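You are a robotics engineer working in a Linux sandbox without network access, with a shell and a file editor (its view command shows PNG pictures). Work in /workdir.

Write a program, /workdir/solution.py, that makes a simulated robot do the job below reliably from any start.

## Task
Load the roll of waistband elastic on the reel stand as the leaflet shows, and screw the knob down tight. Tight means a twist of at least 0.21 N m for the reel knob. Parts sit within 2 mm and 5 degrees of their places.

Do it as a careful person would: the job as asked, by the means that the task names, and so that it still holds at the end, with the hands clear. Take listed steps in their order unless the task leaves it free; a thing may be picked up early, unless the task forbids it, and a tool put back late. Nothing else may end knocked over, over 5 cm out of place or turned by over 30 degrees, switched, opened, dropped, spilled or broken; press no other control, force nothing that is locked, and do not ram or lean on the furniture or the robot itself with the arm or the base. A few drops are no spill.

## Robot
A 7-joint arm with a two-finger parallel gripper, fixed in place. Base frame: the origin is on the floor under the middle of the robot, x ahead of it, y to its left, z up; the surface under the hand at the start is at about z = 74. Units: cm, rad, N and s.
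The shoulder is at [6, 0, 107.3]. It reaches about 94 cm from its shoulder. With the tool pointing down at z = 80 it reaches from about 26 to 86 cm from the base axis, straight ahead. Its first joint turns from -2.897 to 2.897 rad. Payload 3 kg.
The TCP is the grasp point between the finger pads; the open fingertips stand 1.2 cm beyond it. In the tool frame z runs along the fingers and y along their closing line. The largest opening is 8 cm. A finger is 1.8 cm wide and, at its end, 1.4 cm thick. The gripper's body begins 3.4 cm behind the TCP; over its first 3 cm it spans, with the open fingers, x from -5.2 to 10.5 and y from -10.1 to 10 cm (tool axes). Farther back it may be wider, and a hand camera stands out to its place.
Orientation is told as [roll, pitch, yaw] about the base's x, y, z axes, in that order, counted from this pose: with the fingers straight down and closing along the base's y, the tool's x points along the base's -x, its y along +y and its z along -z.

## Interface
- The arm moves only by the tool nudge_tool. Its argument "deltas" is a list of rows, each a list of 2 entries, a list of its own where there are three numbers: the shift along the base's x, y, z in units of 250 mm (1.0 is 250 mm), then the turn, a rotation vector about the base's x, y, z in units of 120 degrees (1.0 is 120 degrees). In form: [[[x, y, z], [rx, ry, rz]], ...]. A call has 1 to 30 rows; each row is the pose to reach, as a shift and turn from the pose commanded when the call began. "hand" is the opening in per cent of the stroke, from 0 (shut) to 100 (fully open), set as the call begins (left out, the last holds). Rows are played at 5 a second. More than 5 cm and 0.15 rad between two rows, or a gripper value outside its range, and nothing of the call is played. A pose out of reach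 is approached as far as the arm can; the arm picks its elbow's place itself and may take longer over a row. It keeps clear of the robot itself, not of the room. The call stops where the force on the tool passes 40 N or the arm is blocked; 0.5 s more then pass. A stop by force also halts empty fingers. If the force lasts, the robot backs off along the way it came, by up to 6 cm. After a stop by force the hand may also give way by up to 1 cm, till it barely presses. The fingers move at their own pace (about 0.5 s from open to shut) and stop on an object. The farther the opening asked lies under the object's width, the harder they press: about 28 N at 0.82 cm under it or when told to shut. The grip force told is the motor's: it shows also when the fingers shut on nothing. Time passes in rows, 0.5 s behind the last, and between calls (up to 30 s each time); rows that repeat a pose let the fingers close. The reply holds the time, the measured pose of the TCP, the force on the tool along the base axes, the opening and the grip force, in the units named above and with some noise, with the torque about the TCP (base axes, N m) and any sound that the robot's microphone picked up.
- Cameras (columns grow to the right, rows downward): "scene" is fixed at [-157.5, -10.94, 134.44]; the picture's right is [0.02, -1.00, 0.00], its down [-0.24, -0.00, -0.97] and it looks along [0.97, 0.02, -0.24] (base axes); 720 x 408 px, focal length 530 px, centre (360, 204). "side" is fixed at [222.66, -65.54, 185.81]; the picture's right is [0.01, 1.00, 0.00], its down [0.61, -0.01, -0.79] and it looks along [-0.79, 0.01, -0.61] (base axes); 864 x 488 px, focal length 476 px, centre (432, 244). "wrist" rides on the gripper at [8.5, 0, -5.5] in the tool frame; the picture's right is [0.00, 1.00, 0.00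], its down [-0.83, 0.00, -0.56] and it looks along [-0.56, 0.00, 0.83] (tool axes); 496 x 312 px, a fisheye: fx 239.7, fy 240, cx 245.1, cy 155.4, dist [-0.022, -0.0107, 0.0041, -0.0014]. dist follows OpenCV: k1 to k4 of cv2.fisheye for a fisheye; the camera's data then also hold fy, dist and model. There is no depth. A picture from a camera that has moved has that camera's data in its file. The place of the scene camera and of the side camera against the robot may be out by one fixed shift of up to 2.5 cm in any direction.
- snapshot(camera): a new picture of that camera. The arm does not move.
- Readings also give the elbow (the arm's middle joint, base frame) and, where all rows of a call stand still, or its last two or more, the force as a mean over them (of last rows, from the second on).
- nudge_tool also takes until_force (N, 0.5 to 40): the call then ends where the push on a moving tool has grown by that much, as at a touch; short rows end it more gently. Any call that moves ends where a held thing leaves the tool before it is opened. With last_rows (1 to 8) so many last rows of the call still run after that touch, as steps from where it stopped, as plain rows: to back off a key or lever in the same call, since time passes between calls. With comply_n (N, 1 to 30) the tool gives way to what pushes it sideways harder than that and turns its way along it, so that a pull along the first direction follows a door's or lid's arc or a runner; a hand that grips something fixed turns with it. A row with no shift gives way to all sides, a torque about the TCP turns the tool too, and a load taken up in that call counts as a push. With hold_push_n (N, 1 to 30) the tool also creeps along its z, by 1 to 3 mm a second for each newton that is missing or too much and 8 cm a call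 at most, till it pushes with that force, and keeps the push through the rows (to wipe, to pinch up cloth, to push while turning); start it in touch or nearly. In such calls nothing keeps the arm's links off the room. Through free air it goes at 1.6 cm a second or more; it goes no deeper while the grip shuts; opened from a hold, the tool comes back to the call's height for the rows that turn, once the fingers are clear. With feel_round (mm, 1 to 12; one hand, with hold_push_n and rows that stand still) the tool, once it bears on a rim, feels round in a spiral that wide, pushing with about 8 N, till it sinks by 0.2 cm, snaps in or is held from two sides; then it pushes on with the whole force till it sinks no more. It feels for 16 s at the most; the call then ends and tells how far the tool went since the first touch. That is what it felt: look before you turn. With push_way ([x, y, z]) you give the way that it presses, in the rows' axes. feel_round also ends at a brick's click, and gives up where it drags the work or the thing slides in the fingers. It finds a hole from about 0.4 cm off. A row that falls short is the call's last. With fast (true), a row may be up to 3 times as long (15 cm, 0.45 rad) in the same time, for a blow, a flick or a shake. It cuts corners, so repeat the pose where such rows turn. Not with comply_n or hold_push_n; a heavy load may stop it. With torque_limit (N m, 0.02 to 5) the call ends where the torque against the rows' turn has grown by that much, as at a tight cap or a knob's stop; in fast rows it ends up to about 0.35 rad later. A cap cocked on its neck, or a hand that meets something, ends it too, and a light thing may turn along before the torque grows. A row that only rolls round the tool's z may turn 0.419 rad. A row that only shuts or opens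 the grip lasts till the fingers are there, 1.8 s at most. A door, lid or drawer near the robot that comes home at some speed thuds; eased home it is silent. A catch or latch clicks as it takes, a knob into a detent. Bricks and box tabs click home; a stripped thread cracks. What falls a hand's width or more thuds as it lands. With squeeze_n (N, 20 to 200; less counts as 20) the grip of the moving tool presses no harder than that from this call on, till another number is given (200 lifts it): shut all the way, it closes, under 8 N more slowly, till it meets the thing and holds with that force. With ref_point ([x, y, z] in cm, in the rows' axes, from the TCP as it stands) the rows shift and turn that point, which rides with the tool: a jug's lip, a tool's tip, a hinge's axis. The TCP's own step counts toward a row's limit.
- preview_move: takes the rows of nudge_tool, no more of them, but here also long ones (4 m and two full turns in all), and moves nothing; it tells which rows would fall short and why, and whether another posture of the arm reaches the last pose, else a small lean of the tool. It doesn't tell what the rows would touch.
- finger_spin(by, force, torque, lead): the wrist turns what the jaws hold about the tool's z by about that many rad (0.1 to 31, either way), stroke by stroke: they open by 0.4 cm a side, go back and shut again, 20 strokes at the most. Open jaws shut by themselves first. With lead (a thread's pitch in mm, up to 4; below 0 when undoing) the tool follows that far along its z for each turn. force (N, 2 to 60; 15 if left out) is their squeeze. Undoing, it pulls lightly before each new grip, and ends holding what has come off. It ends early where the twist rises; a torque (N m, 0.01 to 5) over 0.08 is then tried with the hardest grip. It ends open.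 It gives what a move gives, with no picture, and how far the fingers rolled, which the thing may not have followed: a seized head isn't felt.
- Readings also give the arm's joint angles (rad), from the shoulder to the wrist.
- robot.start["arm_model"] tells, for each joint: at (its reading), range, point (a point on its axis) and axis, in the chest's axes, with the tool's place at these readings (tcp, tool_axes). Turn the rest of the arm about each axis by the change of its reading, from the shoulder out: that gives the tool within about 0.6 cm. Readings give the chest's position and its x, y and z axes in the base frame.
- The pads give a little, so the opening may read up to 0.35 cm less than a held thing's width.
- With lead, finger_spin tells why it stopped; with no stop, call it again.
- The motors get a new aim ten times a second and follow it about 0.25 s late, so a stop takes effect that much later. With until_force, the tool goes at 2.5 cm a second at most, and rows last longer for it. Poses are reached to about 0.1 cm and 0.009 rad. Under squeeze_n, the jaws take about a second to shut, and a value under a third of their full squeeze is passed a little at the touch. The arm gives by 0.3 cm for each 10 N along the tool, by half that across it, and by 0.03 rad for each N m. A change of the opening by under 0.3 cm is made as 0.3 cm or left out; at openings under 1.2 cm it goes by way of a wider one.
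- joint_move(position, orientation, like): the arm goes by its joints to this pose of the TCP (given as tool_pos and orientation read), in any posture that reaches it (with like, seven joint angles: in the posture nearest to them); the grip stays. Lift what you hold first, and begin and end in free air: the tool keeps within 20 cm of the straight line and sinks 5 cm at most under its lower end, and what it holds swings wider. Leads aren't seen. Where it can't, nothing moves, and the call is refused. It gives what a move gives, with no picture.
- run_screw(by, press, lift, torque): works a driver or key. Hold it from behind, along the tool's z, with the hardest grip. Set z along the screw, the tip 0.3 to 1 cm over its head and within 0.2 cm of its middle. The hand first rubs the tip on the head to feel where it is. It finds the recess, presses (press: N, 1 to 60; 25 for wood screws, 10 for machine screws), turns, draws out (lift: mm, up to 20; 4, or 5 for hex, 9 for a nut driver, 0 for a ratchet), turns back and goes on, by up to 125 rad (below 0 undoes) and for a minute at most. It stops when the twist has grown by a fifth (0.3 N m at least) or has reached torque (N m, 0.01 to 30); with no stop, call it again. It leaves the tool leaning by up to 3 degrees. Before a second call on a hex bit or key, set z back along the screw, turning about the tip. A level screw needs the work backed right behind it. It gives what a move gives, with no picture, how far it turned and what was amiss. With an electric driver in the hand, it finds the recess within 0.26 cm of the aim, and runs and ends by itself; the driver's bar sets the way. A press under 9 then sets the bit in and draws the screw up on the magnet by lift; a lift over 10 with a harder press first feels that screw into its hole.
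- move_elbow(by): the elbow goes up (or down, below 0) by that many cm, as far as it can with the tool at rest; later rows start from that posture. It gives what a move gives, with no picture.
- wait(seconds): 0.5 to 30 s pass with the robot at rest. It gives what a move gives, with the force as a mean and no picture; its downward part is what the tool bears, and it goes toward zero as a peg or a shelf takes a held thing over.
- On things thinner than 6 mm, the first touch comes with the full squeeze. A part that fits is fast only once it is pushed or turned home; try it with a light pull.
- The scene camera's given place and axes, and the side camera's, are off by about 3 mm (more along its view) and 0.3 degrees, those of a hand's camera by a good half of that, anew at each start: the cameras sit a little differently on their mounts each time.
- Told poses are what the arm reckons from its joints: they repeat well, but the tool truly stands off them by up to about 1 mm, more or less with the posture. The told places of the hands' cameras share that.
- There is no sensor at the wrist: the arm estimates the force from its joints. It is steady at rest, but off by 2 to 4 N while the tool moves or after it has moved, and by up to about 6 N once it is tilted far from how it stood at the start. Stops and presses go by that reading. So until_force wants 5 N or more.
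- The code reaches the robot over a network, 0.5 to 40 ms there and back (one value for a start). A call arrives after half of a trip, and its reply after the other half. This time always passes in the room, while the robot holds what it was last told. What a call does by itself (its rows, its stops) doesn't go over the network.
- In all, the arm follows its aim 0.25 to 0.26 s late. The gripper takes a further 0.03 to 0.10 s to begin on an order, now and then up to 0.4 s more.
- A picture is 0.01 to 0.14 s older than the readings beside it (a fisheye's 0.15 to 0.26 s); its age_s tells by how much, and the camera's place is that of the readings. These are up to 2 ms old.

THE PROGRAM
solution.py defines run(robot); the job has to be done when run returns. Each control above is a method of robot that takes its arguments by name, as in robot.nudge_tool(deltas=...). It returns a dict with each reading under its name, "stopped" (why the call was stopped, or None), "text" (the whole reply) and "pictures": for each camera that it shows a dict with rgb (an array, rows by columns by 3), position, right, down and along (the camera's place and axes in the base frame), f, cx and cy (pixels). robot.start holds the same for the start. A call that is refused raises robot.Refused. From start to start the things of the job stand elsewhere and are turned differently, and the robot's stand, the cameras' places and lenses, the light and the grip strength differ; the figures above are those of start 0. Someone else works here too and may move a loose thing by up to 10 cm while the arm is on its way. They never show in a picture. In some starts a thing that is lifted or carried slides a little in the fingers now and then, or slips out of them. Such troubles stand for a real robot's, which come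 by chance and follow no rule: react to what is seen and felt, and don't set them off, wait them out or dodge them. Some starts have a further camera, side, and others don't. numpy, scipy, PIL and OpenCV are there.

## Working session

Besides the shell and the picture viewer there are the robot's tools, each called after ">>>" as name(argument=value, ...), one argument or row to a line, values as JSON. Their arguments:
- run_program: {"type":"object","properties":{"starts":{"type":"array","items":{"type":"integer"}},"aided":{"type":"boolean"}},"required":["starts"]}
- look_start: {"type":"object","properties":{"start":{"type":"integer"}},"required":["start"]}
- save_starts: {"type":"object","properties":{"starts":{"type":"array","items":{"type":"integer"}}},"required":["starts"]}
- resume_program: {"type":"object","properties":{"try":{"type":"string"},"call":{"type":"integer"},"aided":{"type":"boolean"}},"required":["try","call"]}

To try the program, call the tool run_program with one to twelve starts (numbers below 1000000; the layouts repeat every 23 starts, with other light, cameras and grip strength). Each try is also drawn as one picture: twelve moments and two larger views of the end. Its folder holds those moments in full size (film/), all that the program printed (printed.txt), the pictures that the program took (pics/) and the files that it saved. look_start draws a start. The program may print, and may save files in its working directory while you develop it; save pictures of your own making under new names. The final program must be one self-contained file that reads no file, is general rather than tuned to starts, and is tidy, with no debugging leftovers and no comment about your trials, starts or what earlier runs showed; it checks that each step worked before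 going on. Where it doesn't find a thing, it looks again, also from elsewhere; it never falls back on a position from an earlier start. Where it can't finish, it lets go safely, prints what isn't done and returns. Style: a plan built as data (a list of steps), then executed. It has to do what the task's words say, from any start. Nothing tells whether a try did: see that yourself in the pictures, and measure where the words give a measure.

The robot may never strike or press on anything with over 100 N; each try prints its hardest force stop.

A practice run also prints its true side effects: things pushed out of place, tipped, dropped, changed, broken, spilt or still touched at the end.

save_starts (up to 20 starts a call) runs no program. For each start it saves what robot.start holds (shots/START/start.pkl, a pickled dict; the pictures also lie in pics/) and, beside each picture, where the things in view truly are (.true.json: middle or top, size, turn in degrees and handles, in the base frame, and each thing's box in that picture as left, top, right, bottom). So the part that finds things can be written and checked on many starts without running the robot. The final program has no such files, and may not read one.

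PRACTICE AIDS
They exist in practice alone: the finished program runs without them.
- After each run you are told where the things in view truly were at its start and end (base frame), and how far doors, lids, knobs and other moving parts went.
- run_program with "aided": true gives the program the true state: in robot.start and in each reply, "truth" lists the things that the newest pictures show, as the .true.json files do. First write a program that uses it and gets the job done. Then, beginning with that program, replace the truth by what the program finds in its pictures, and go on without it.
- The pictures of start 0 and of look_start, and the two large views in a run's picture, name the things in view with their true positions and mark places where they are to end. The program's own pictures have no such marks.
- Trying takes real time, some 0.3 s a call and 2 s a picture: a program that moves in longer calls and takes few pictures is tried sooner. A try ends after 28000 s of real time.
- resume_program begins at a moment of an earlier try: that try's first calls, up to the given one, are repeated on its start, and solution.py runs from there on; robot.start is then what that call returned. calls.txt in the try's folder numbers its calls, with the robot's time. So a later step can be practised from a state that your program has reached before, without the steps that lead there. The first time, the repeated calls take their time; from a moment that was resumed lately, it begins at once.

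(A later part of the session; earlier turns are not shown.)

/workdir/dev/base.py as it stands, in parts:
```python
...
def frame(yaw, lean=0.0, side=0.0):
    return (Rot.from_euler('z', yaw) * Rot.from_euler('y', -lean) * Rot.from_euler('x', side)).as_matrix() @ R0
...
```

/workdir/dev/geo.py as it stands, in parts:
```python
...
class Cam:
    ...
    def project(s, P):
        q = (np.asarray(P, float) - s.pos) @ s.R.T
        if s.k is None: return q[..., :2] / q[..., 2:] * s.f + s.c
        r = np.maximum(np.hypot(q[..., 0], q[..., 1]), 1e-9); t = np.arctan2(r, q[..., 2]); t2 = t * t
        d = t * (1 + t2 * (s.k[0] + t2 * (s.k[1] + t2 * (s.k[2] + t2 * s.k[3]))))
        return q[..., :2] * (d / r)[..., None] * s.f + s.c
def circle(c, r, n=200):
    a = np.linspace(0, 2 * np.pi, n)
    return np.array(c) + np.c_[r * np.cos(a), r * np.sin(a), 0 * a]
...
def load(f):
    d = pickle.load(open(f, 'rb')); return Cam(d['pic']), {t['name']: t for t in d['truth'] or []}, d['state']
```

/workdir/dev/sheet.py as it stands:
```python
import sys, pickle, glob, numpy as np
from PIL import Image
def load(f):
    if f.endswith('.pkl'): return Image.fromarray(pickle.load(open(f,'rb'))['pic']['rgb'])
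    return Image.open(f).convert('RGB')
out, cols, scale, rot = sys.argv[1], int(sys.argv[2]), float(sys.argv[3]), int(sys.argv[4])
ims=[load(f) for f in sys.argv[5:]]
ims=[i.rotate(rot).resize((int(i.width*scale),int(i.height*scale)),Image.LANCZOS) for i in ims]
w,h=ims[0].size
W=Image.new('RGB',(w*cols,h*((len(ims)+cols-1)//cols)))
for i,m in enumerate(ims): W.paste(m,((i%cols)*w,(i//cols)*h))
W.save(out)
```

View /tmp/a.png

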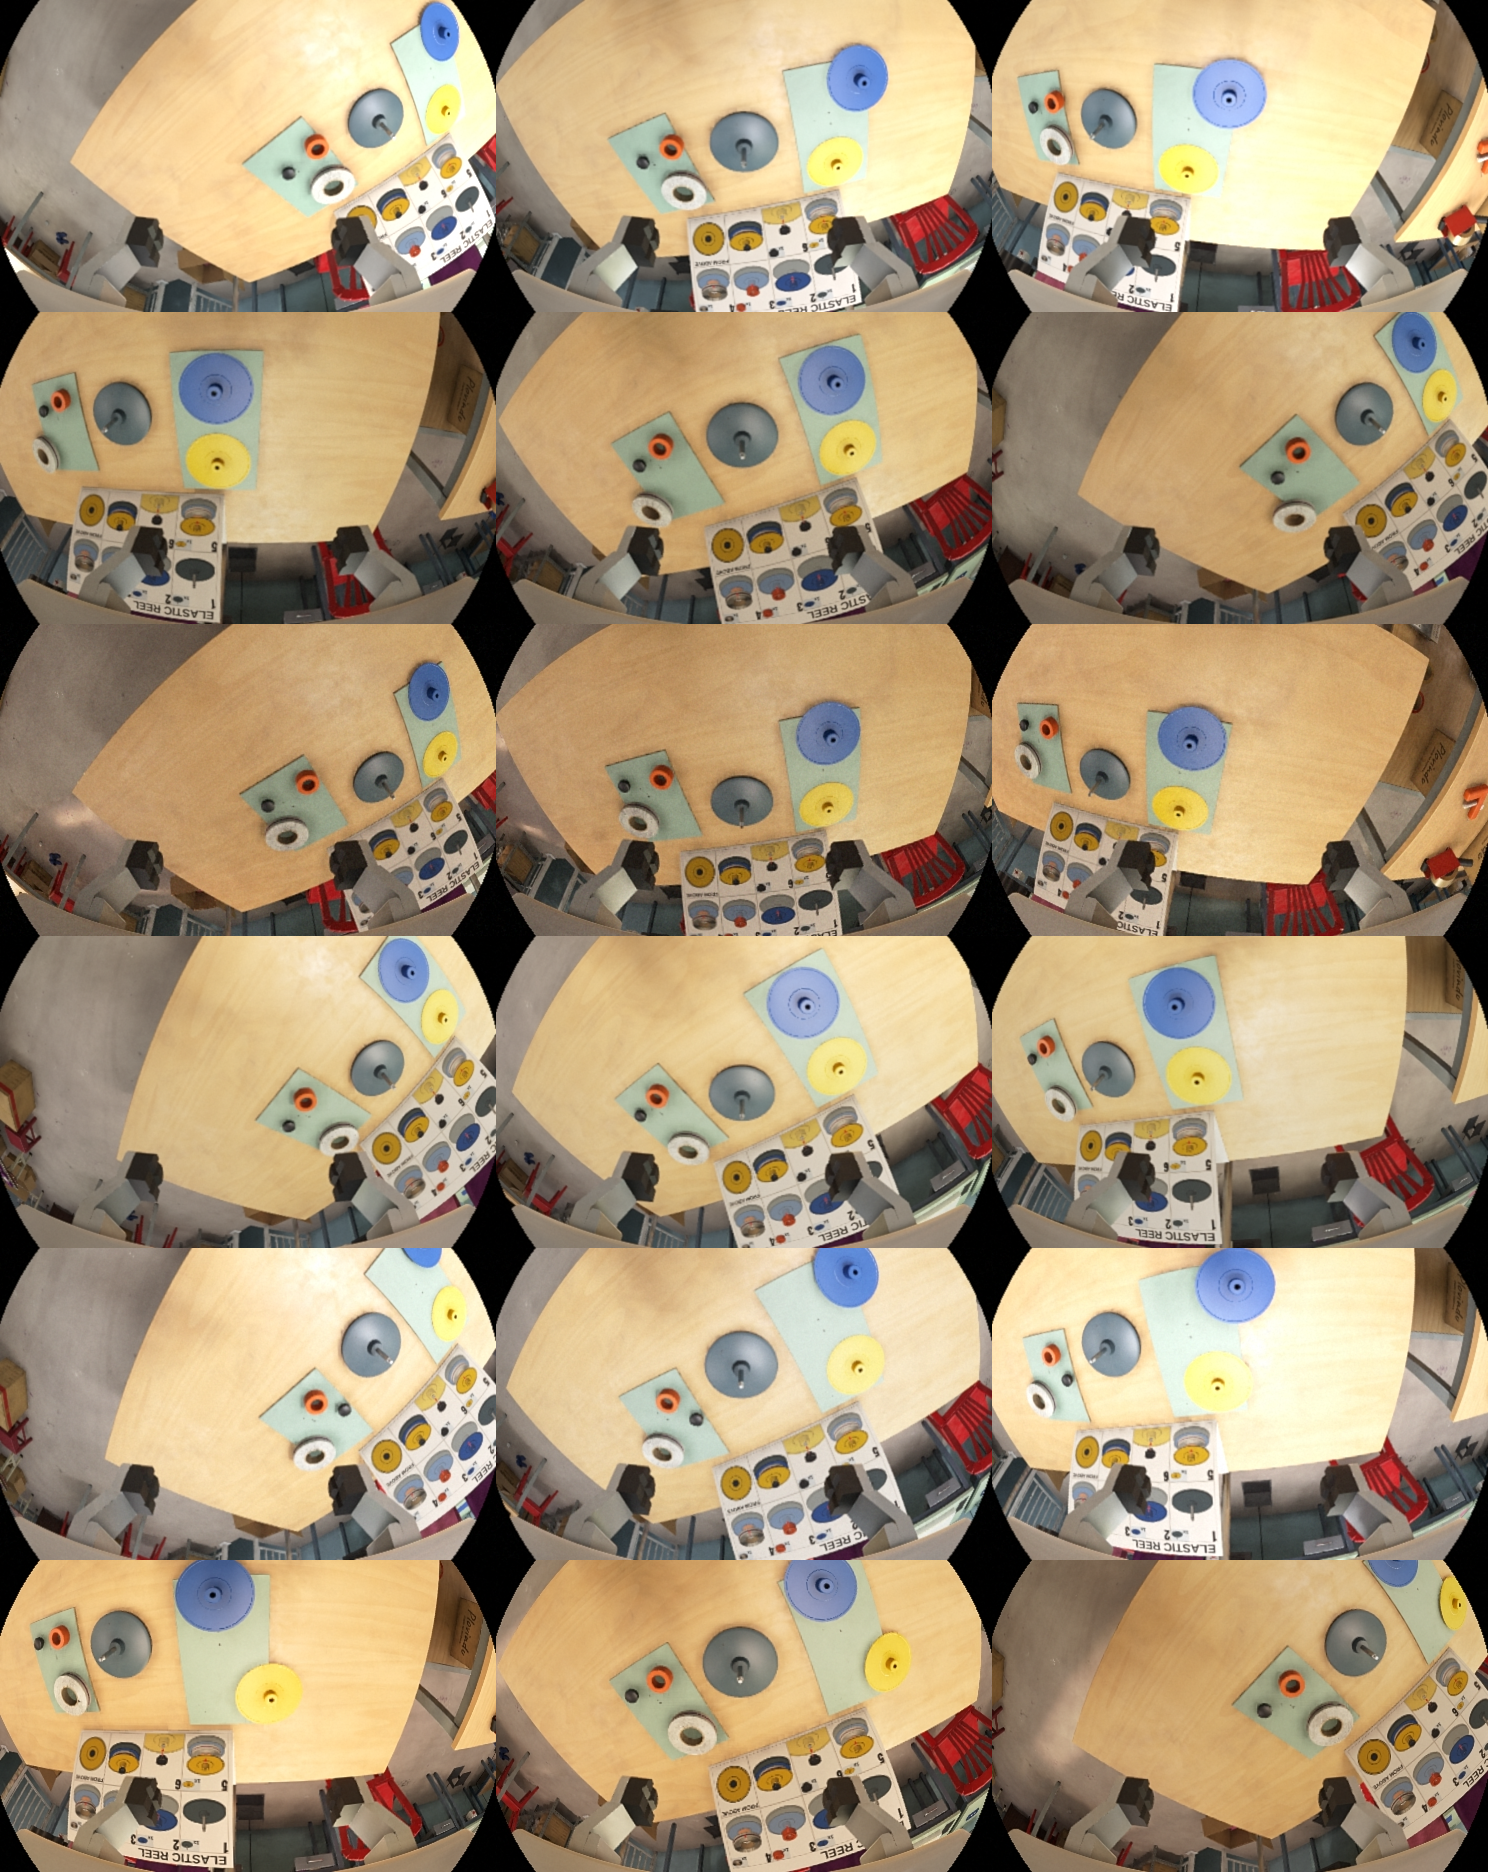

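```bash
cd /workdir/runs; python3 ../dev/sheet.py /tmp/a.png 6 0.66 0 $(for p in hover_lower hover_upper mid_reel-stand hover_reel-core low_reel-knob hover_elastic; do for d in 009_start*; do ls $d/snap_*$p* | head -1; done; done)
```

```text
(no output)
```

View /tmp/a.png

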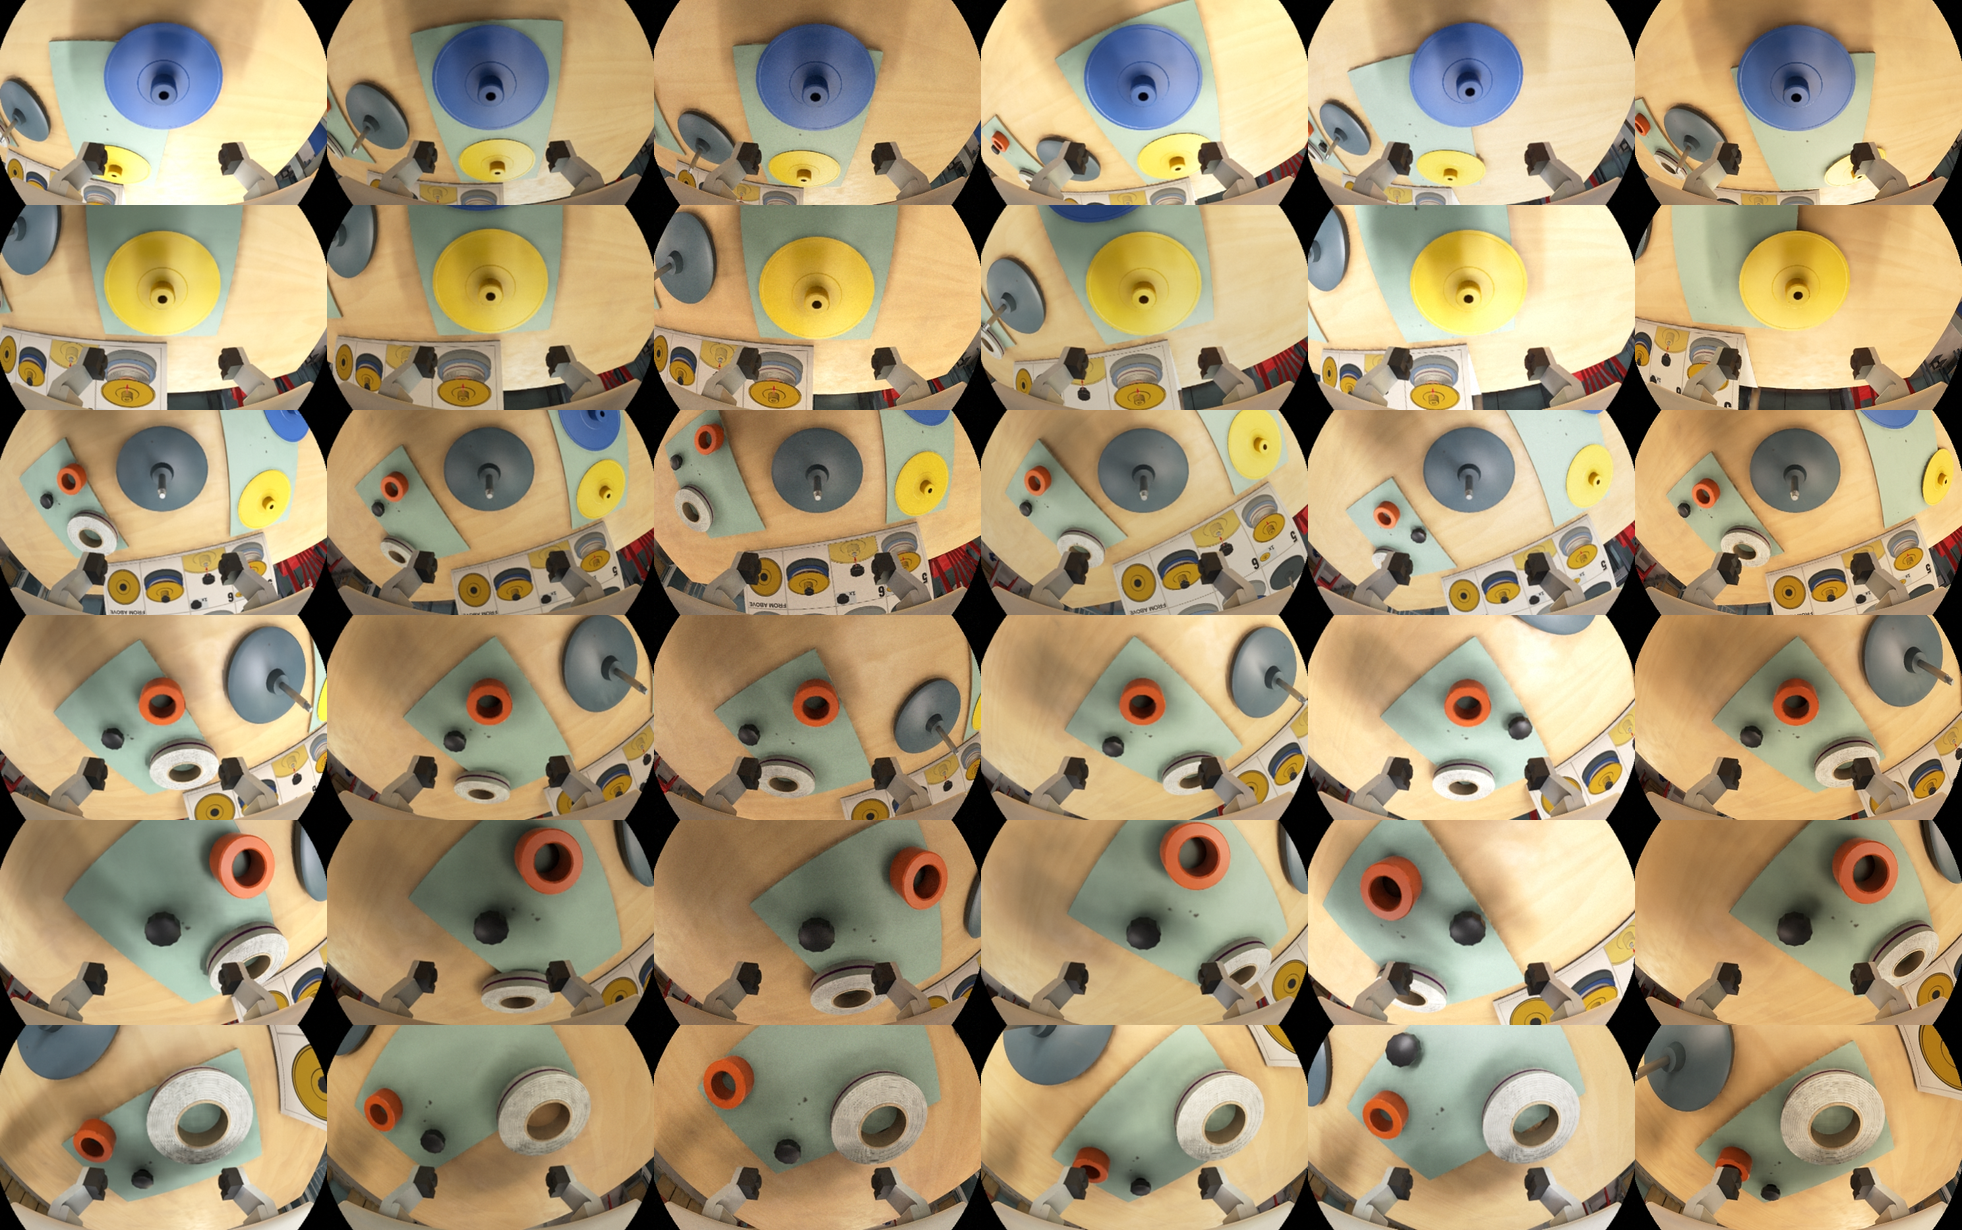

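```bash
cd /workdir; cat > dev/colours.py <<'EOF'
import sys; sys.path.insert(0,'/workdir/dev')
from geo import *
import glob, json
import matplotlib; matplotlib.use('Agg'); import matplotlib.pyplot as plt
EOF
python3 dev/colours.py; python3 -c "import sklearn" ; python3 -c "
import pickle
d=pickle.load(open('runs/009_start46/snap_002_survey.pkl','rb')); print(d['truth'][0]); print({k:v for k,v in d['pic'].items() if k!='rgb'}); print(d['state'].keys())
s=pickle.load(open('shots/0/start.pkl','rb')); print(s.keys()); print(s['arm_model'])"
```

```text
{'name': 'reel stand', 'centre': [23.8, 65.2, 78.4], 'size': [14.4, 14.4, 8.8], 'yaw': -11.0, 'tilt': 0, 'foot_top_z': [74.0, 82.8]}
{'position': array([ 16.81,  40.1 , 117.54]), 'right': array([-9.637e-01,  2.669e-01, -8.000e-04]), 'down': array([0.2211, 0.7998, 0.5579]), 'along': array([ 0.1495,  0.5375, -0.8298]), 'f': 239.7, 'cx': 245.1, 'cy': 155.4, 'fy': 240.0, 'dist': array([-0.022 , -0.0107,  0.0041, -0.0014]), 'model': 'fisheye', 'age_s': 0.226}
dict_keys(['stopped', 'text', 'clock', 'tool_pos', 'orientation', 'force', 'torque', 'finger_gap', 'grasp_force', 'joint angles', 'elbow', "joints allow a turn about the tool's z of", 'chest position', 'chest axes', 'truth'])
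dict_keys(['stopped', 'text', 'clock', 'tool_pos', 'orientation', 'force', 'torque', 'finger_gap', 'grasp_force', 'joint angles', 'elbow', 'chest position', 'chest axes', 'pictures', 'arm_model'])
{'at': [0.96203, -0.76376, 0.91176, 2.35916, 0.59289, 1.3549, 1.56888], 'range': [[-2.86234, 2.86234], [-1.72788, 1.72788], [-2.86234, 2.86234], [0.10472, 3.03687], [-2.86234, 2.86234], [-0.57596, 3.12414], [-3.64774, 2.07694]], 'point': [[6.0, 0.0, 0.0], [6.0, 0.0, 0.0], [-6.5, -17.93, 22.82], [-9.76, -11.21, 26.32], [-14.32, 27.77, 24.79], [-14.32, 27.77, 24.79], [-14.29, 36.58, 14.1]], 'axis': [[0.0, 0.0, 1.0], [-0.8204, 0.5718, 0.0], [-0.3955, -0.5674, 0.7223], [-0.8289, -0.1183, -0.5467], [0.0015, 0.9769, -0.2136], [-1.0, 0.0013, -0.0011], [0.0011, 0.0006, -1.0]], 'slides': [False, False, False, False, False, False, False], 'tcp': [-14.28, 36.59, 4.1], 'tool_axes': [[-1.0, -0.0006, -0.0011], [-0.0006, 1.0, 0.0006], [0.0011, 0.0006, -1.0]]}Traceback (most recent call last):
  File "/workdir/dev/colours.py", line 4, in <module>
    import matplotlib; matplotlib.use('Agg'); import matplotlib.pyplot as plt
    ^^^^^^^^^^^^^^^^^
ModuleNotFoundError: No module named 'matplotlib'
Traceback (most recent call last):
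  File "<string>", line 1, in <module>
    import sklearn
ModuleNotFoundError: No module named 'sklearn'
```

```bash
cd /workdir; cat > dev/colours.py <<'EOF'
import sys; sys.path.insert(0,'/workdir/dev')
from geo import *
import glob, json
def allviews():
    for f in sorted(glob.glob('/workdir/runs/00[5679]_*/snap_*.pkl')):
        if f[14:17] in ('006','007') and not any(k in f for k in ('held','pre','above','done')): continue
        cam,T,st=load(f); yield f,cam,T
    for s in range(40):
        d=pickle.load(open(f'/workdir/shots/{s}/start.pkl','rb'))
        g=glob.glob(f'/workdir/shots/{s}/pics/*wrist*.true.json')
        yield str(s),Cam(d['pictures']['wrist']),{t['name']:t for t in json.load(open(g[0]))['things']}
S={'reel stand':(4,6.5,1.4,(90,90,90)),'lower flange':(3.5,6.3,.3,(0,0,255)),'upper flange':(3.5,6.3,.3,(220,200,0)),'reel core':(1.8,2.2,2.5,(255,0,0)),'elastic roll':(3.2,5,2.5,(255,0,255)),'reel knob':(0,1,2,(0,0,0))}
rng=np.random.default_rng(0); D={k:[] for k in list(S)+['table','board']}
def samp(cam,P):
    uv=cam.project(P); ok=(uv[:,0]>30)&(uv[:,0]<465)&(uv[:,1]>3)&(uv[:,1]<205)
    return cv2.blur(cam.rgb,(3,3))[uv[ok,1].round().astype(int),uv[ok,0].round().astype(int)]
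for f,cam,T in allviews():
    loose=not any(k in f for k in ('006_','007_')) or True
    for n,(r0,r1,h,_) in S.items():
        if n not in T or T[n]['tilt']>2: continue
        if 'runs/006' in f or 'runs/007' in f:
            if T[n]['foot_top_z'][0]<76 or 'held' not in f: continue
        a=rng.uniform(0,6.3,60); r=rng.uniform(r0,r1,60)
        D[n].append(samp(cam,np.c_[T[n]['centre'][0]+r*np.cos(a),T[n]['centre'][1]+r*np.sin(a),0*a+T[n]['foot_top_z'][0]+h]))
    if 'runs/006' in f or 'runs/007' in f: continue
    a=rng.uniform(0,6.3,200)
    def free(P):
        ok=np.ones(len(P),bool)
        for n in S:
            if n in T: ok&=np.hypot(*(P[:,:2]-T[n]['centre'][:2]).T)>T[n]['size'][0]/2+3
        return P[ok]
    if 'reel stand' in T:
        c=T['reel stand']['centre']; d=np.array(c[:2])-[6,0]; d/=np.linalg.norm(d)
        P=np.c_[c[0]-d[0]*14+rng.uniform(-3,3,40),c[1]-d[1]*14+rng.uniform(-3,3,40),np.full(40,74.)]
        D['table'].append(samp(cam,free(P)))
    for b in ('elastic board','flange board'):
        if b in T and all(n in T for n in S):
            c=T[b]['centre']; P=np.c_[c[0]+rng.uniform(-7,7,100),c[1]+rng.uniform(-7,7,100),np.full(100,74.8)]
            D['board'].append(samp(cam,free(P)))
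D={k:np.concatenate(v).astype(float) for k,v in D.items()}
pickle.dump(D,open('/workdir/dev/colours.pkl','wb'))
img=np.full((800,1600,3),255,np.uint8)
col={**{k:v[3] for k,v in S.items()},'table':(200,130,60),'board':(0,170,0)}
for k,v in D.items():
    v=v[rng.permutation(len(v))[:2500]]
    L=np.log(v+8); a=L[:,0]-L[:,1]; b=L[:,2]-L[:,1]; l=L.mean(1)
    print(k,len(v),'a',np.percentile(a,[1,10,50,90,99]).round(2),'b',np.percentile(b,[1,10,50,90,99]).round(2),'max',np.percentile(v.max(1),[1,10,50,90,99]).round())
    for x,y,z in zip(a,b,v.max(1)):
        cv2.circle(img,(int(350+x*350),int(300-y*300)),1,col[k],-1)
        cv2.circle(img,(int(1200+(y-x)*250),int(780-z*3)),1,col[k],-1)
cv2.line(img,(350,0),(350,800),(0,0,0)); cv2.line(img,(0,300),(800,300),(0,0,0)); cv2.line(img,(1200,0),(1200,800),(0,0,0))
cv2.imwrite('/tmp/a.png',img[...,::-1])
EOF
python3 dev/colours.py
```

```text
reel stand 2500 a [-0.17 -0.12 -0.07  0.01  0.11] b [-0.19 -0.07 -0.01  0.06  0.07] max [ 71.  91. 116. 153. 192.]
lower flange 2500 a [-0.45 -0.36 -0.23 -0.09  0.04] b [-0.02  0.23  0.35  0.46  0.54] max [ 93. 130. 170. 208. 245.]
upper flange 2500 a [0.   0.01 0.12 0.18 0.24] b [-1.61 -1.36 -0.94 -0.49 -0.31] max [160. 220. 239. 255. 255.]
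reel core 2500 a [0.06 0.37 0.62 0.81 0.91] b [-0.93 -0.71 -0.47 -0.27 -0.17] max [122. 168. 206. 237. 253.]
elastic roll 2500 a [-0.03  0.01  0.04  0.1   0.16] b [-0.24 -0.16 -0.08 -0.03 -0.02] max [129. 166. 200. 230. 254.]
reel knob 2500 a [-0.1   0.    0.05  0.11  0.15] b [-0.22 -0.13 -0.05  0.02  0.03] max [ 29.  43.  64.  99. 161.]
table 2500 a [0.   0.09 0.17 0.22 0.28] b [-0.43 -0.39 -0.33 -0.22 -0.1 ] max [172. 200. 222. 250. 255.]
board 2500 a [-0.12 -0.1  -0.08 -0.02  0.02] b [-0.22 -0.18 -0.12 -0.06 -0.03] max [121. 153. 185. 228. 255.]
```

View /tmp/a.png

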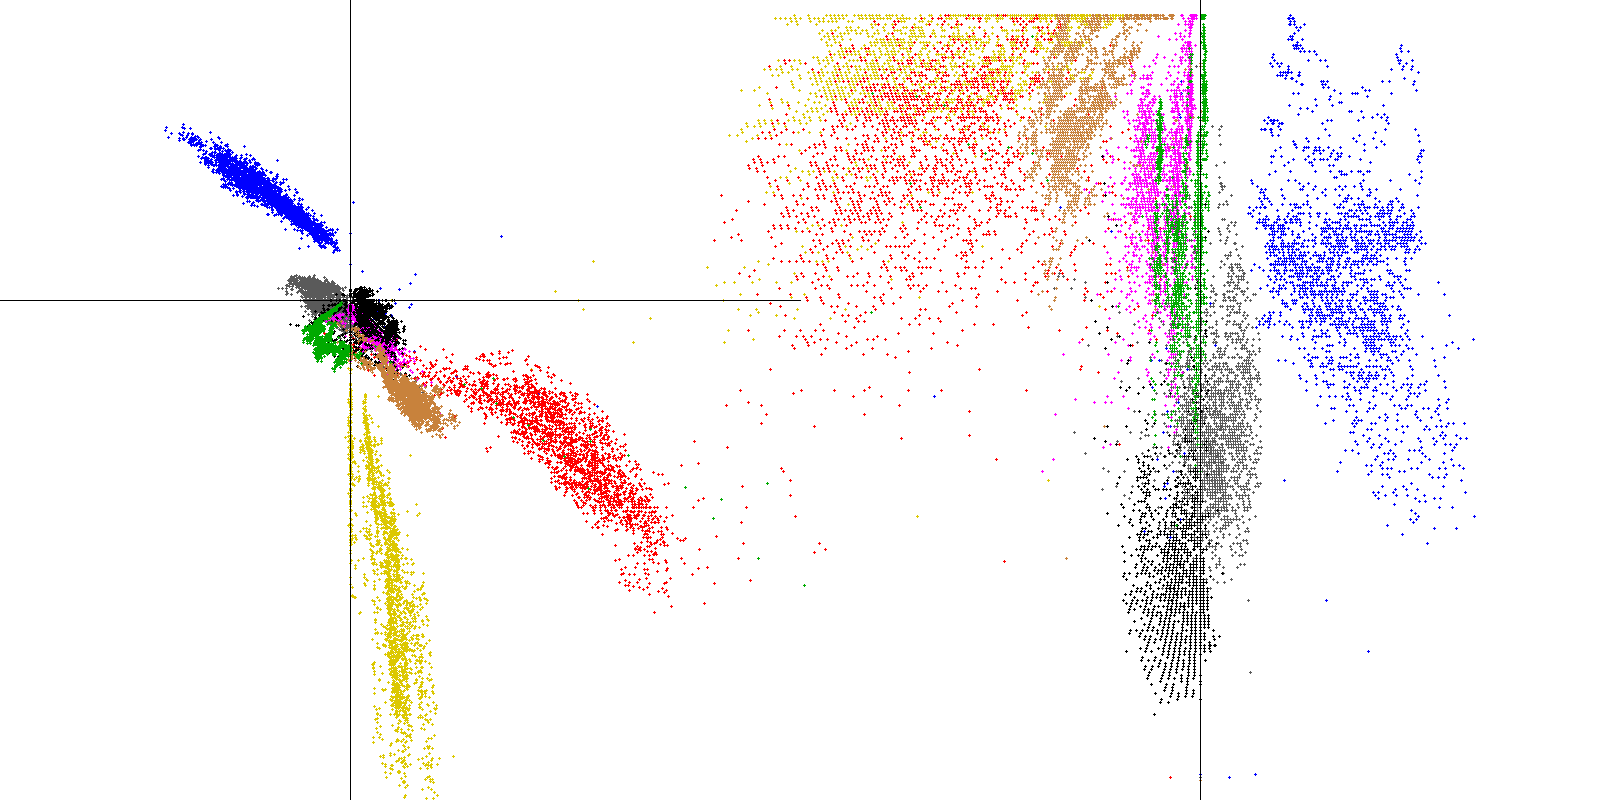

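```bash
mkdir -p /workdir/src; cd /workdir; cat > src/a_sight.py <<'EOF'
"""Load the roll of elastic on the reel stand and screw the knob down tight.

All parts are round, so each is found in the wrist camera's pictures by its colour and then
measured by fitting its circular edges. Units are cm, rad and N, in the robot's base frame.
"""
from dataclasses import dataclass

import cv2
import numpy as np
from scipy.ndimage import gaussian_filter1d
from scipy.optimize import least_squares
from scipy.spatial.transform import Rotation

UP = np.array([0.0, 0.0, 1.0])
TABLE = 74.0


# ---------------------------------------------------------------- the parts

@dataclass(frozen=True)
class Part:
    """A round part. Heights count from its foot."""
    name: str
    colour: str
    radius: float
    height: float
    face: float          # height at which it is looked for from above
    bore: float          # radius of the middle that does not show its colour
    edges: tuple         # circles (radius, height, 'far' / 'near' / 'all' side, or 'hole')


STAND = Part('reel stand', 'slate', 7.2, 8.8, 1.2, 0.0, ((7.2, 1.25, 'far'), (7.2, 0.4, 'near')))
LOWER = Part('lower flange', 'blue', 7.0, 2.6, 0.3, 0.0, ((6.98, 0.29, 'all'),))
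CORE = Part('reel core', 'red', 2.5, 2.5, 1.6, 1.2,
            ((2.46, 2.43, 'far'), (2.5, 0.15, 'near'), (1.44, 2.4, 'hole')))
ROLL = Part('elastic roll', 'white', 5.5, 2.5, 2.4, 2.8,
            ((5.48, 2.45, 'all'), (2.545, 2.48, 'hole')))
UPPER = Part('upper flange', 'yellow', 7.0, 2.1, 0.3, 0.0, ((6.98, 0.29, 'all'),))
KNOB = Part('reel knob', 'black', 1.55, 2.1, 1.4, 0.0, ((1.52, 1.92, 'far'), (1.55, 0.9, 'near')))
PARTS = (STAND, LOWER, CORE, ROLL, UPPER, KNOB)


@dataclass
class Spot:
    """Where a part is: the middle of its foot, its axis, and how well the picture agreed."""
    foot: np.ndarray
    axis: np.ndarray
    quality: float = 0.0

    def at(self, height):
        return self.foot + height * self.axis

    def spokes(self, count):
        first = unit(np.cross(self.axis, [0.6, 0.8, 0.01]))
        angles = np.arange(count)[:, None] * 2 * np.pi / count
        return np.cos(angles) * first + np.sin(angles) * np.cross(self.axis, first)


def unit(vectors):
    return vectors / np.maximum(np.linalg.norm(vectors, axis=-1, keepdims=True), 1e-9)


def turn(vector):
    return Rotation.from_rotvec(vector).as_matrix()


def ramp(value, zero, one):
    return np.clip((value - zero) / (one - zero), 0, 1)


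# ---------------------------------------------------------------- seeing

class View:
    """One wrist picture: its fisheye camera, its colours, and which pixels are not hidden."""

    def __init__(self, picture, tcp, tool, gap):
        self.image = np.asarray(picture['rgb'], np.float32)
        self.origin = np.array(picture['position'], float)
        self.axes = np.array([picture['right'], picture['down'], picture['along']], float)
        self.focal = np.array([picture['f'], picture.get('fy', picture['f'])])
        self.centre = np.array([picture['cx'], picture['cy']])
        self.warp = np.r_[np.array(picture['dist'])[::-1], 1.0]
        rows, columns = np.indices(self.image.shape[:2])
        self.clear = (np.hypot(columns - self.centre[0], rows - self.centre[1]) < 1.02 * self.focal[0]).astype(np.uint8)
        self.clear[:3] = self.clear[-3:] = self.clear[:, :3] = self.clear[:, -3:] = 0
        palm = np.array([[3.1, y, -3.3] for y in np.linspace(-12, 12, 25)])
        outline = self.project(tcp + palm @ tool.T)
        self.clear[rows > np.interp(columns, outline[:, 0], outline[:, 1])] = 0
        for side in (-1, 1):
            corners = [[x * half, side * (gap / 2 + y), z] for x in (-1, 1) for half, y, z in
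                       ((1.0, -0.1, 1.3), (1.0, 1.55, 1.3), (1.1, -0.1, -0.9), (1.4, 3.3, -1.8),
                        (1.4, 0.4, -3.4), (1.4, 3.3, -3.4))]
            self.hide(tcp + np.array(corners) @ tool.T)
        self.colours = self.colour_maps()

    def colour_maps(self):
        """For each colour, how much each pixel looks like it, from 0 to 1."""
        smooth = cv2.GaussianBlur(self.image, (0, 0), 0.8)
        logs = np.log(smooth + 8)
        red, blue = logs[..., 0] - logs[..., 1], logs[..., 2] - logs[..., 1]
        light = smooth.max(axis=2)
        light /= max(np.percentile(light[self.clear > 0], 85), 1.0)
        return {
            'blue': ramp(blue, 0.09, 0.2),
            'yellow': ramp(-blue - 1.3 * np.maximum(red, 0), 0.2, 0.35),
            'red': ramp(red + 0.5 * blue, 0.1, 0.22),
            'slate': ramp(light, 0.8, 0.62) * ramp(blue - red, -0.2, -0.04) * ramp(blue, 0.2, 0.1),
            'black': ramp(light, 0.55, 0.33) * ramp(np.hypot(red, blue), 0.5, 0.3),
            'white': ramp(light, 0.4, 0.55) * ramp(red, -0.04, 0.0) * ramp(red - blue, 0.42, 0.28)
                     * ramp(blue, 0.15, 0.05),
        }

    def project(self, points):
        local = (points - self.origin) @ self.axes.T
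        off_axis = np.maximum(np.hypot(local[..., 0], local[..., 1]), 1e-9)
        angle = np.arctan2(off_axis, local[..., 2])
        spread = angle * np.polyval(self.warp, angle ** 2)
        return local[..., :2] * (spread / off_axis)[..., None] * self.focal + self.centre

    def hide(self, points):
        """Leave out the pixels that the hull of these points covers."""
        hull = cv2.convexHull(self.project(points).round().astype(np.int32))
        cv2.fillConvexPoly(self.clear, hull, 0)
        cv2.polylines(self.clear, [hull], True, 0, 5)

    def hide_part(self, part, spot):
        self.hide(np.vstack([spot.at(height) + radius * spot.spokes(48) for radius, height, _ in part.edges]))

    @staticmethod
    def sample(layer, pixels):
        pixels = pixels.astype(np.float32)
        return cv2.remap(layer, pixels[..., 0], pixels[..., 1], cv2.INTER_LINEAR)

    def shows(self, pixels):
        return self.sample(self.clear.astype(np.float32), np.atleast_3d(pixels.T).T).reshape(pixels.shape[:-1]) > 0.99


def edge_points(view, part, spot, reach):
    """Search across each circle of the part, up to reach cm, for where its edge really is."""
    found = []
    for radius, height, side in part.edges:
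        spokes = spot.spokes(96 if radius > 3 else 48)
        points = spot.at(height) + radius * spokes
        facing = np.sum(unit(view.origin - points) * spokes, axis=1)
        pixels = view.project(points)
        keep = view.shows(pixels) & {'far': facing < -0.05, 'near': facing > 0.05}.get(side, True)
        if not keep.any():
            continue
        spokes, points, pixels = spokes[keep], points[keep], pixels[keep]
        along = unit(view.project(points + 0.01 * np.cross(spot.axis, spokes)) - pixels)
        across = np.c_[along[:, 1], -along[:, 0]]
        across *= np.sign(np.sum((view.project(points + 0.01 * spokes) - pixels) * across, axis=1))[:, None]
        across *= -1 if side == 'hole' else 1
        span = max(2.0, reach * view.focal[0] / np.linalg.norm(view.origin - spot.at(height)))
        steps = np.arange(-span - 2.5, span + 2.51, 0.25)
        lines = pixels[:, None] + steps[:, None] * across[:, None]
        profile = np.mean([view.sample(view.image, lines + k * along[:, None]) for k in (-1, 0, 1)], axis=0)
        slope = np.linalg.norm(gaussian_filter1d(profile, 2.5, axis=1, order=1), axis=2)[:, 10:-10]
        colour = view.sample(view.colours[part.colour], lines)
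        fall = np.clip(colour[:, :-20] - colour[:, 20:], 0, 1)
        peak = (slope >= np.roll(slope, 1, axis=1)) & (slope >= np.roll(slope, -1, axis=1))
        peak[:, [0, -1]] = False
        merit = np.sqrt(slope) * (0.1 + fall) * peak * view.shows(lines)[:, 10:-10]
        best = np.clip(merit.argmax(axis=1), 1, slope.shape[1] - 2)
        each = np.arange(len(best))
        before, top, after = (slope[each, best + k] for k in (-1, 0, 1))
        offset = steps[best + 10] + 0.125 * np.clip((before - after) / np.minimum(before - 2 * top + after, -1e-6), -2, 2)
        weight = (merit[each, best] > 0) * ramp(top, 0.2, 1.0)
        if side != 'hole':
            weight = weight * (0.2 + 0.8 * ramp(fall[each, best], 0.0, 0.4))
        found.append((view, height, radius * spokes, pixels + offset[:, None] * across, across, weight, span))
    return found


def measure(views, part, guess, reach=1.0, sway=(2.0, 1.0, 0.1)):
    """Fit the part's circles to the pictures. sway: how far off the guess may be (across, up, tilt)."""
    spot, pivot = guess, part.face
    trust = 1 / np.array([sway[0], sway[0], sway[1], sway[2], sway[2]])
    start = np.r_[guess.at(pivot), 0.0, 0.0]
    tilts = guess.spokes(4)[:2]
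    state = start
    for share in (1.0, 0.6, 0.3, 0.15, 0.0, 0.0):
        edges = [edge for view in views for edge in edge_points(view, part, spot, share * reach)]
        weights = np.concatenate([edge[5] for edge in edges] or [[]])
        if weights.sum() < 6:
            return Spot(guess.foot, guess.axis, 0.0)
        undo = turn(state[3:] @ tilts).T
        blur = max(0.4, 0.15 * max(edge[6] for edge in edges))

        def misses(x):
            rotation = turn(x[3:] @ tilts)
            middle = [x[:3] + (height - pivot) * (rotation @ guess.axis) for _, height, *_ in edges]
            return np.concatenate([np.sum((view.project(centre + arms @ (rotation @ undo).T) - pixels) * across, axis=1)
                                   for centre, (view, _, arms, pixels, across, *_) in zip(middle, edges)])

        def costs(x):
            miss = misses(x) / blur
            return np.r_[np.sign(miss) * np.sqrt(np.log1p(miss ** 2) * weights * 16 / len(miss)), (x - start) * trust]

        state = start + least_squares(lambda step: costs(start + step), state - start, method='lm', max_nfev=120).x
        axis = turn(state[3:] @ tilts) @ guess.axis
        spot = Spot(state[:3] - pivot * axis, axis)
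    spot.quality = float(np.sum(weights * ramp(np.abs(misses(state)), 1.5, 0.8)) / max(len(weights), 20))
    return spot


def candidates(view, part, base, count=4, cell=0.25):
    """Places in the view where a disc of the part's size and colour lies, if its foot is at height base."""
    depth = view.origin[2] - base - part.face
    middle = view.origin[:2] + 0.7 * depth * unit(view.axes[2, :2])
    steps = np.arange(-1.8 * depth, 1.8 * depth, cell)
    x, y = np.meshgrid(middle[0] + steps, middle[1] + steps, indexing='ij')
    pixels = view.project(np.stack([x, y, np.full_like(x, base + part.face)], axis=-1))
    seen = (view.shows(pixels) & (np.hypot(x - view.origin[0], y - view.origin[1]) < 1.9 * depth)).astype(np.float32)
    colour = view.sample(view.colours[part.colour], pixels).astype(np.float32)
    foreign = np.maximum(colour, 0.6 * view.sample(view.colours['white'], pixels)).astype(np.float32)
    half = np.arange(-int((part.radius + 2.5) / cell), int((part.radius + 2.5) / cell) + 1) * cell
    distance = np.hypot(*np.meshgrid(half, half))

    def mean(layer, zone):
        kernel = (zone / zone.sum()).astype(np.float32)
        share = cv2.filter2D(seen, -1, kernel, borderType=cv2.BORDER_CONSTANT)
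        total = cv2.filter2D(layer * seen, -1, kernel, borderType=cv2.BORDER_CONSTANT)
        return total / np.maximum(share, 0.05), share

    inside, share = mean(colour, (distance < part.radius - 0.2) & (distance >= part.bore))
    outside, _ = mean(foreign, (distance > part.radius + 0.5) & (distance < part.radius + 2.5))
    score = (inside - outside) * ramp(share, 0.2, 0.6)
    places = []
    for _ in range(count):
        best = np.unravel_index(score.argmax(), score.shape)
        if score[best] < 0.2:
            break
        places.append((float(score[best]), Spot(np.array([x[best], y[best], base]), UP)))
        score[np.hypot(x - x[best], y - y[best]) < part.radius + 1] = 0
    return places
EOF
cat > dev/ev.py <<'EOF'
import sys, glob, json, pickle, time; sys.path.insert(0,'/workdir/src')
from a_sight import *
R0=np.diag([-1.,1.,-1.])
def mk(pic,st):
    return View(pic,np.array(st['tool_pos'],float),Rotation.from_euler('xyz',st['orientation']).as_matrix()@R0,st['finger_gap'])
def load(f):
    d=pickle.load(open(f,'rb')); return mk(d['pic'],d['state']),{t['name']:t for t in d['truth'] or []}
def shot(s):
    d=pickle.load(open(f'/workdir/shots/{s}/start.pkl','rb')); g=glob.glob(f'/workdir/shots/{s}/pics/*wrist*.true.json')
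    return mk(d['pictures']['wrist'],d),{t['name']:t for t in json.load(open(g[0]))['things']}
def true(T,p):
    t=T[p.name]; z=np.mean(t['foot_top_z'])-p.height/2 if not t['tilt'] else t['centre'][2]-p.height/2
    return Spot(np.array([*t['centre'][:2],z]),UP)
def draw(v,items,scale=2,mask=True):
    im=v.image.copy()
    if mask: im[v.clear==0]=im[v.clear==0]*0.6+[0,60,0]
    im=cv2.resize(im.clip(0,255).astype(np.uint8),None,fx=scale,fy=scale,interpolation=cv2.INTER_CUBIC)
    for p,s in items:
        for view,h,arms,pix,ac,w,span in edge_points(v,p,s,0):
            for q in v.project(s.at(h)+arms): cv2.circle(im,tuple(((q+.5)*scale-.5).round().astype(int)),1,(255,0,255),-1)
    return im
def sheet(ims,cols,out='/tmp/a.png'):
    while len(ims)%cols: ims.append(0*ims[0])
    cv2.imwrite(out,np.vstack([np.hstack(ims[i:i+cols]) for i in range(0,len(ims),cols)])[...,::-1])
EOF
cat > /tmp/t.py <<'EOF'
import sys; sys.path.insert(0,'/workdir/dev')
from ev import *
ims=[]
for f in ['009_start46/snap_002*','006_start20/snap_005*','006_start20/snap_020*','007_start20/snap_021*']:
    v,T=load(glob.glob('/workdir/runs/'+f)[0]); ims.append(draw(v,[(p,true(T,p)) for p in PARTS if p.name in T]))
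sheet(ims,2)
EOF
python3 /tmp/t.py
```

```text
(no output)
```

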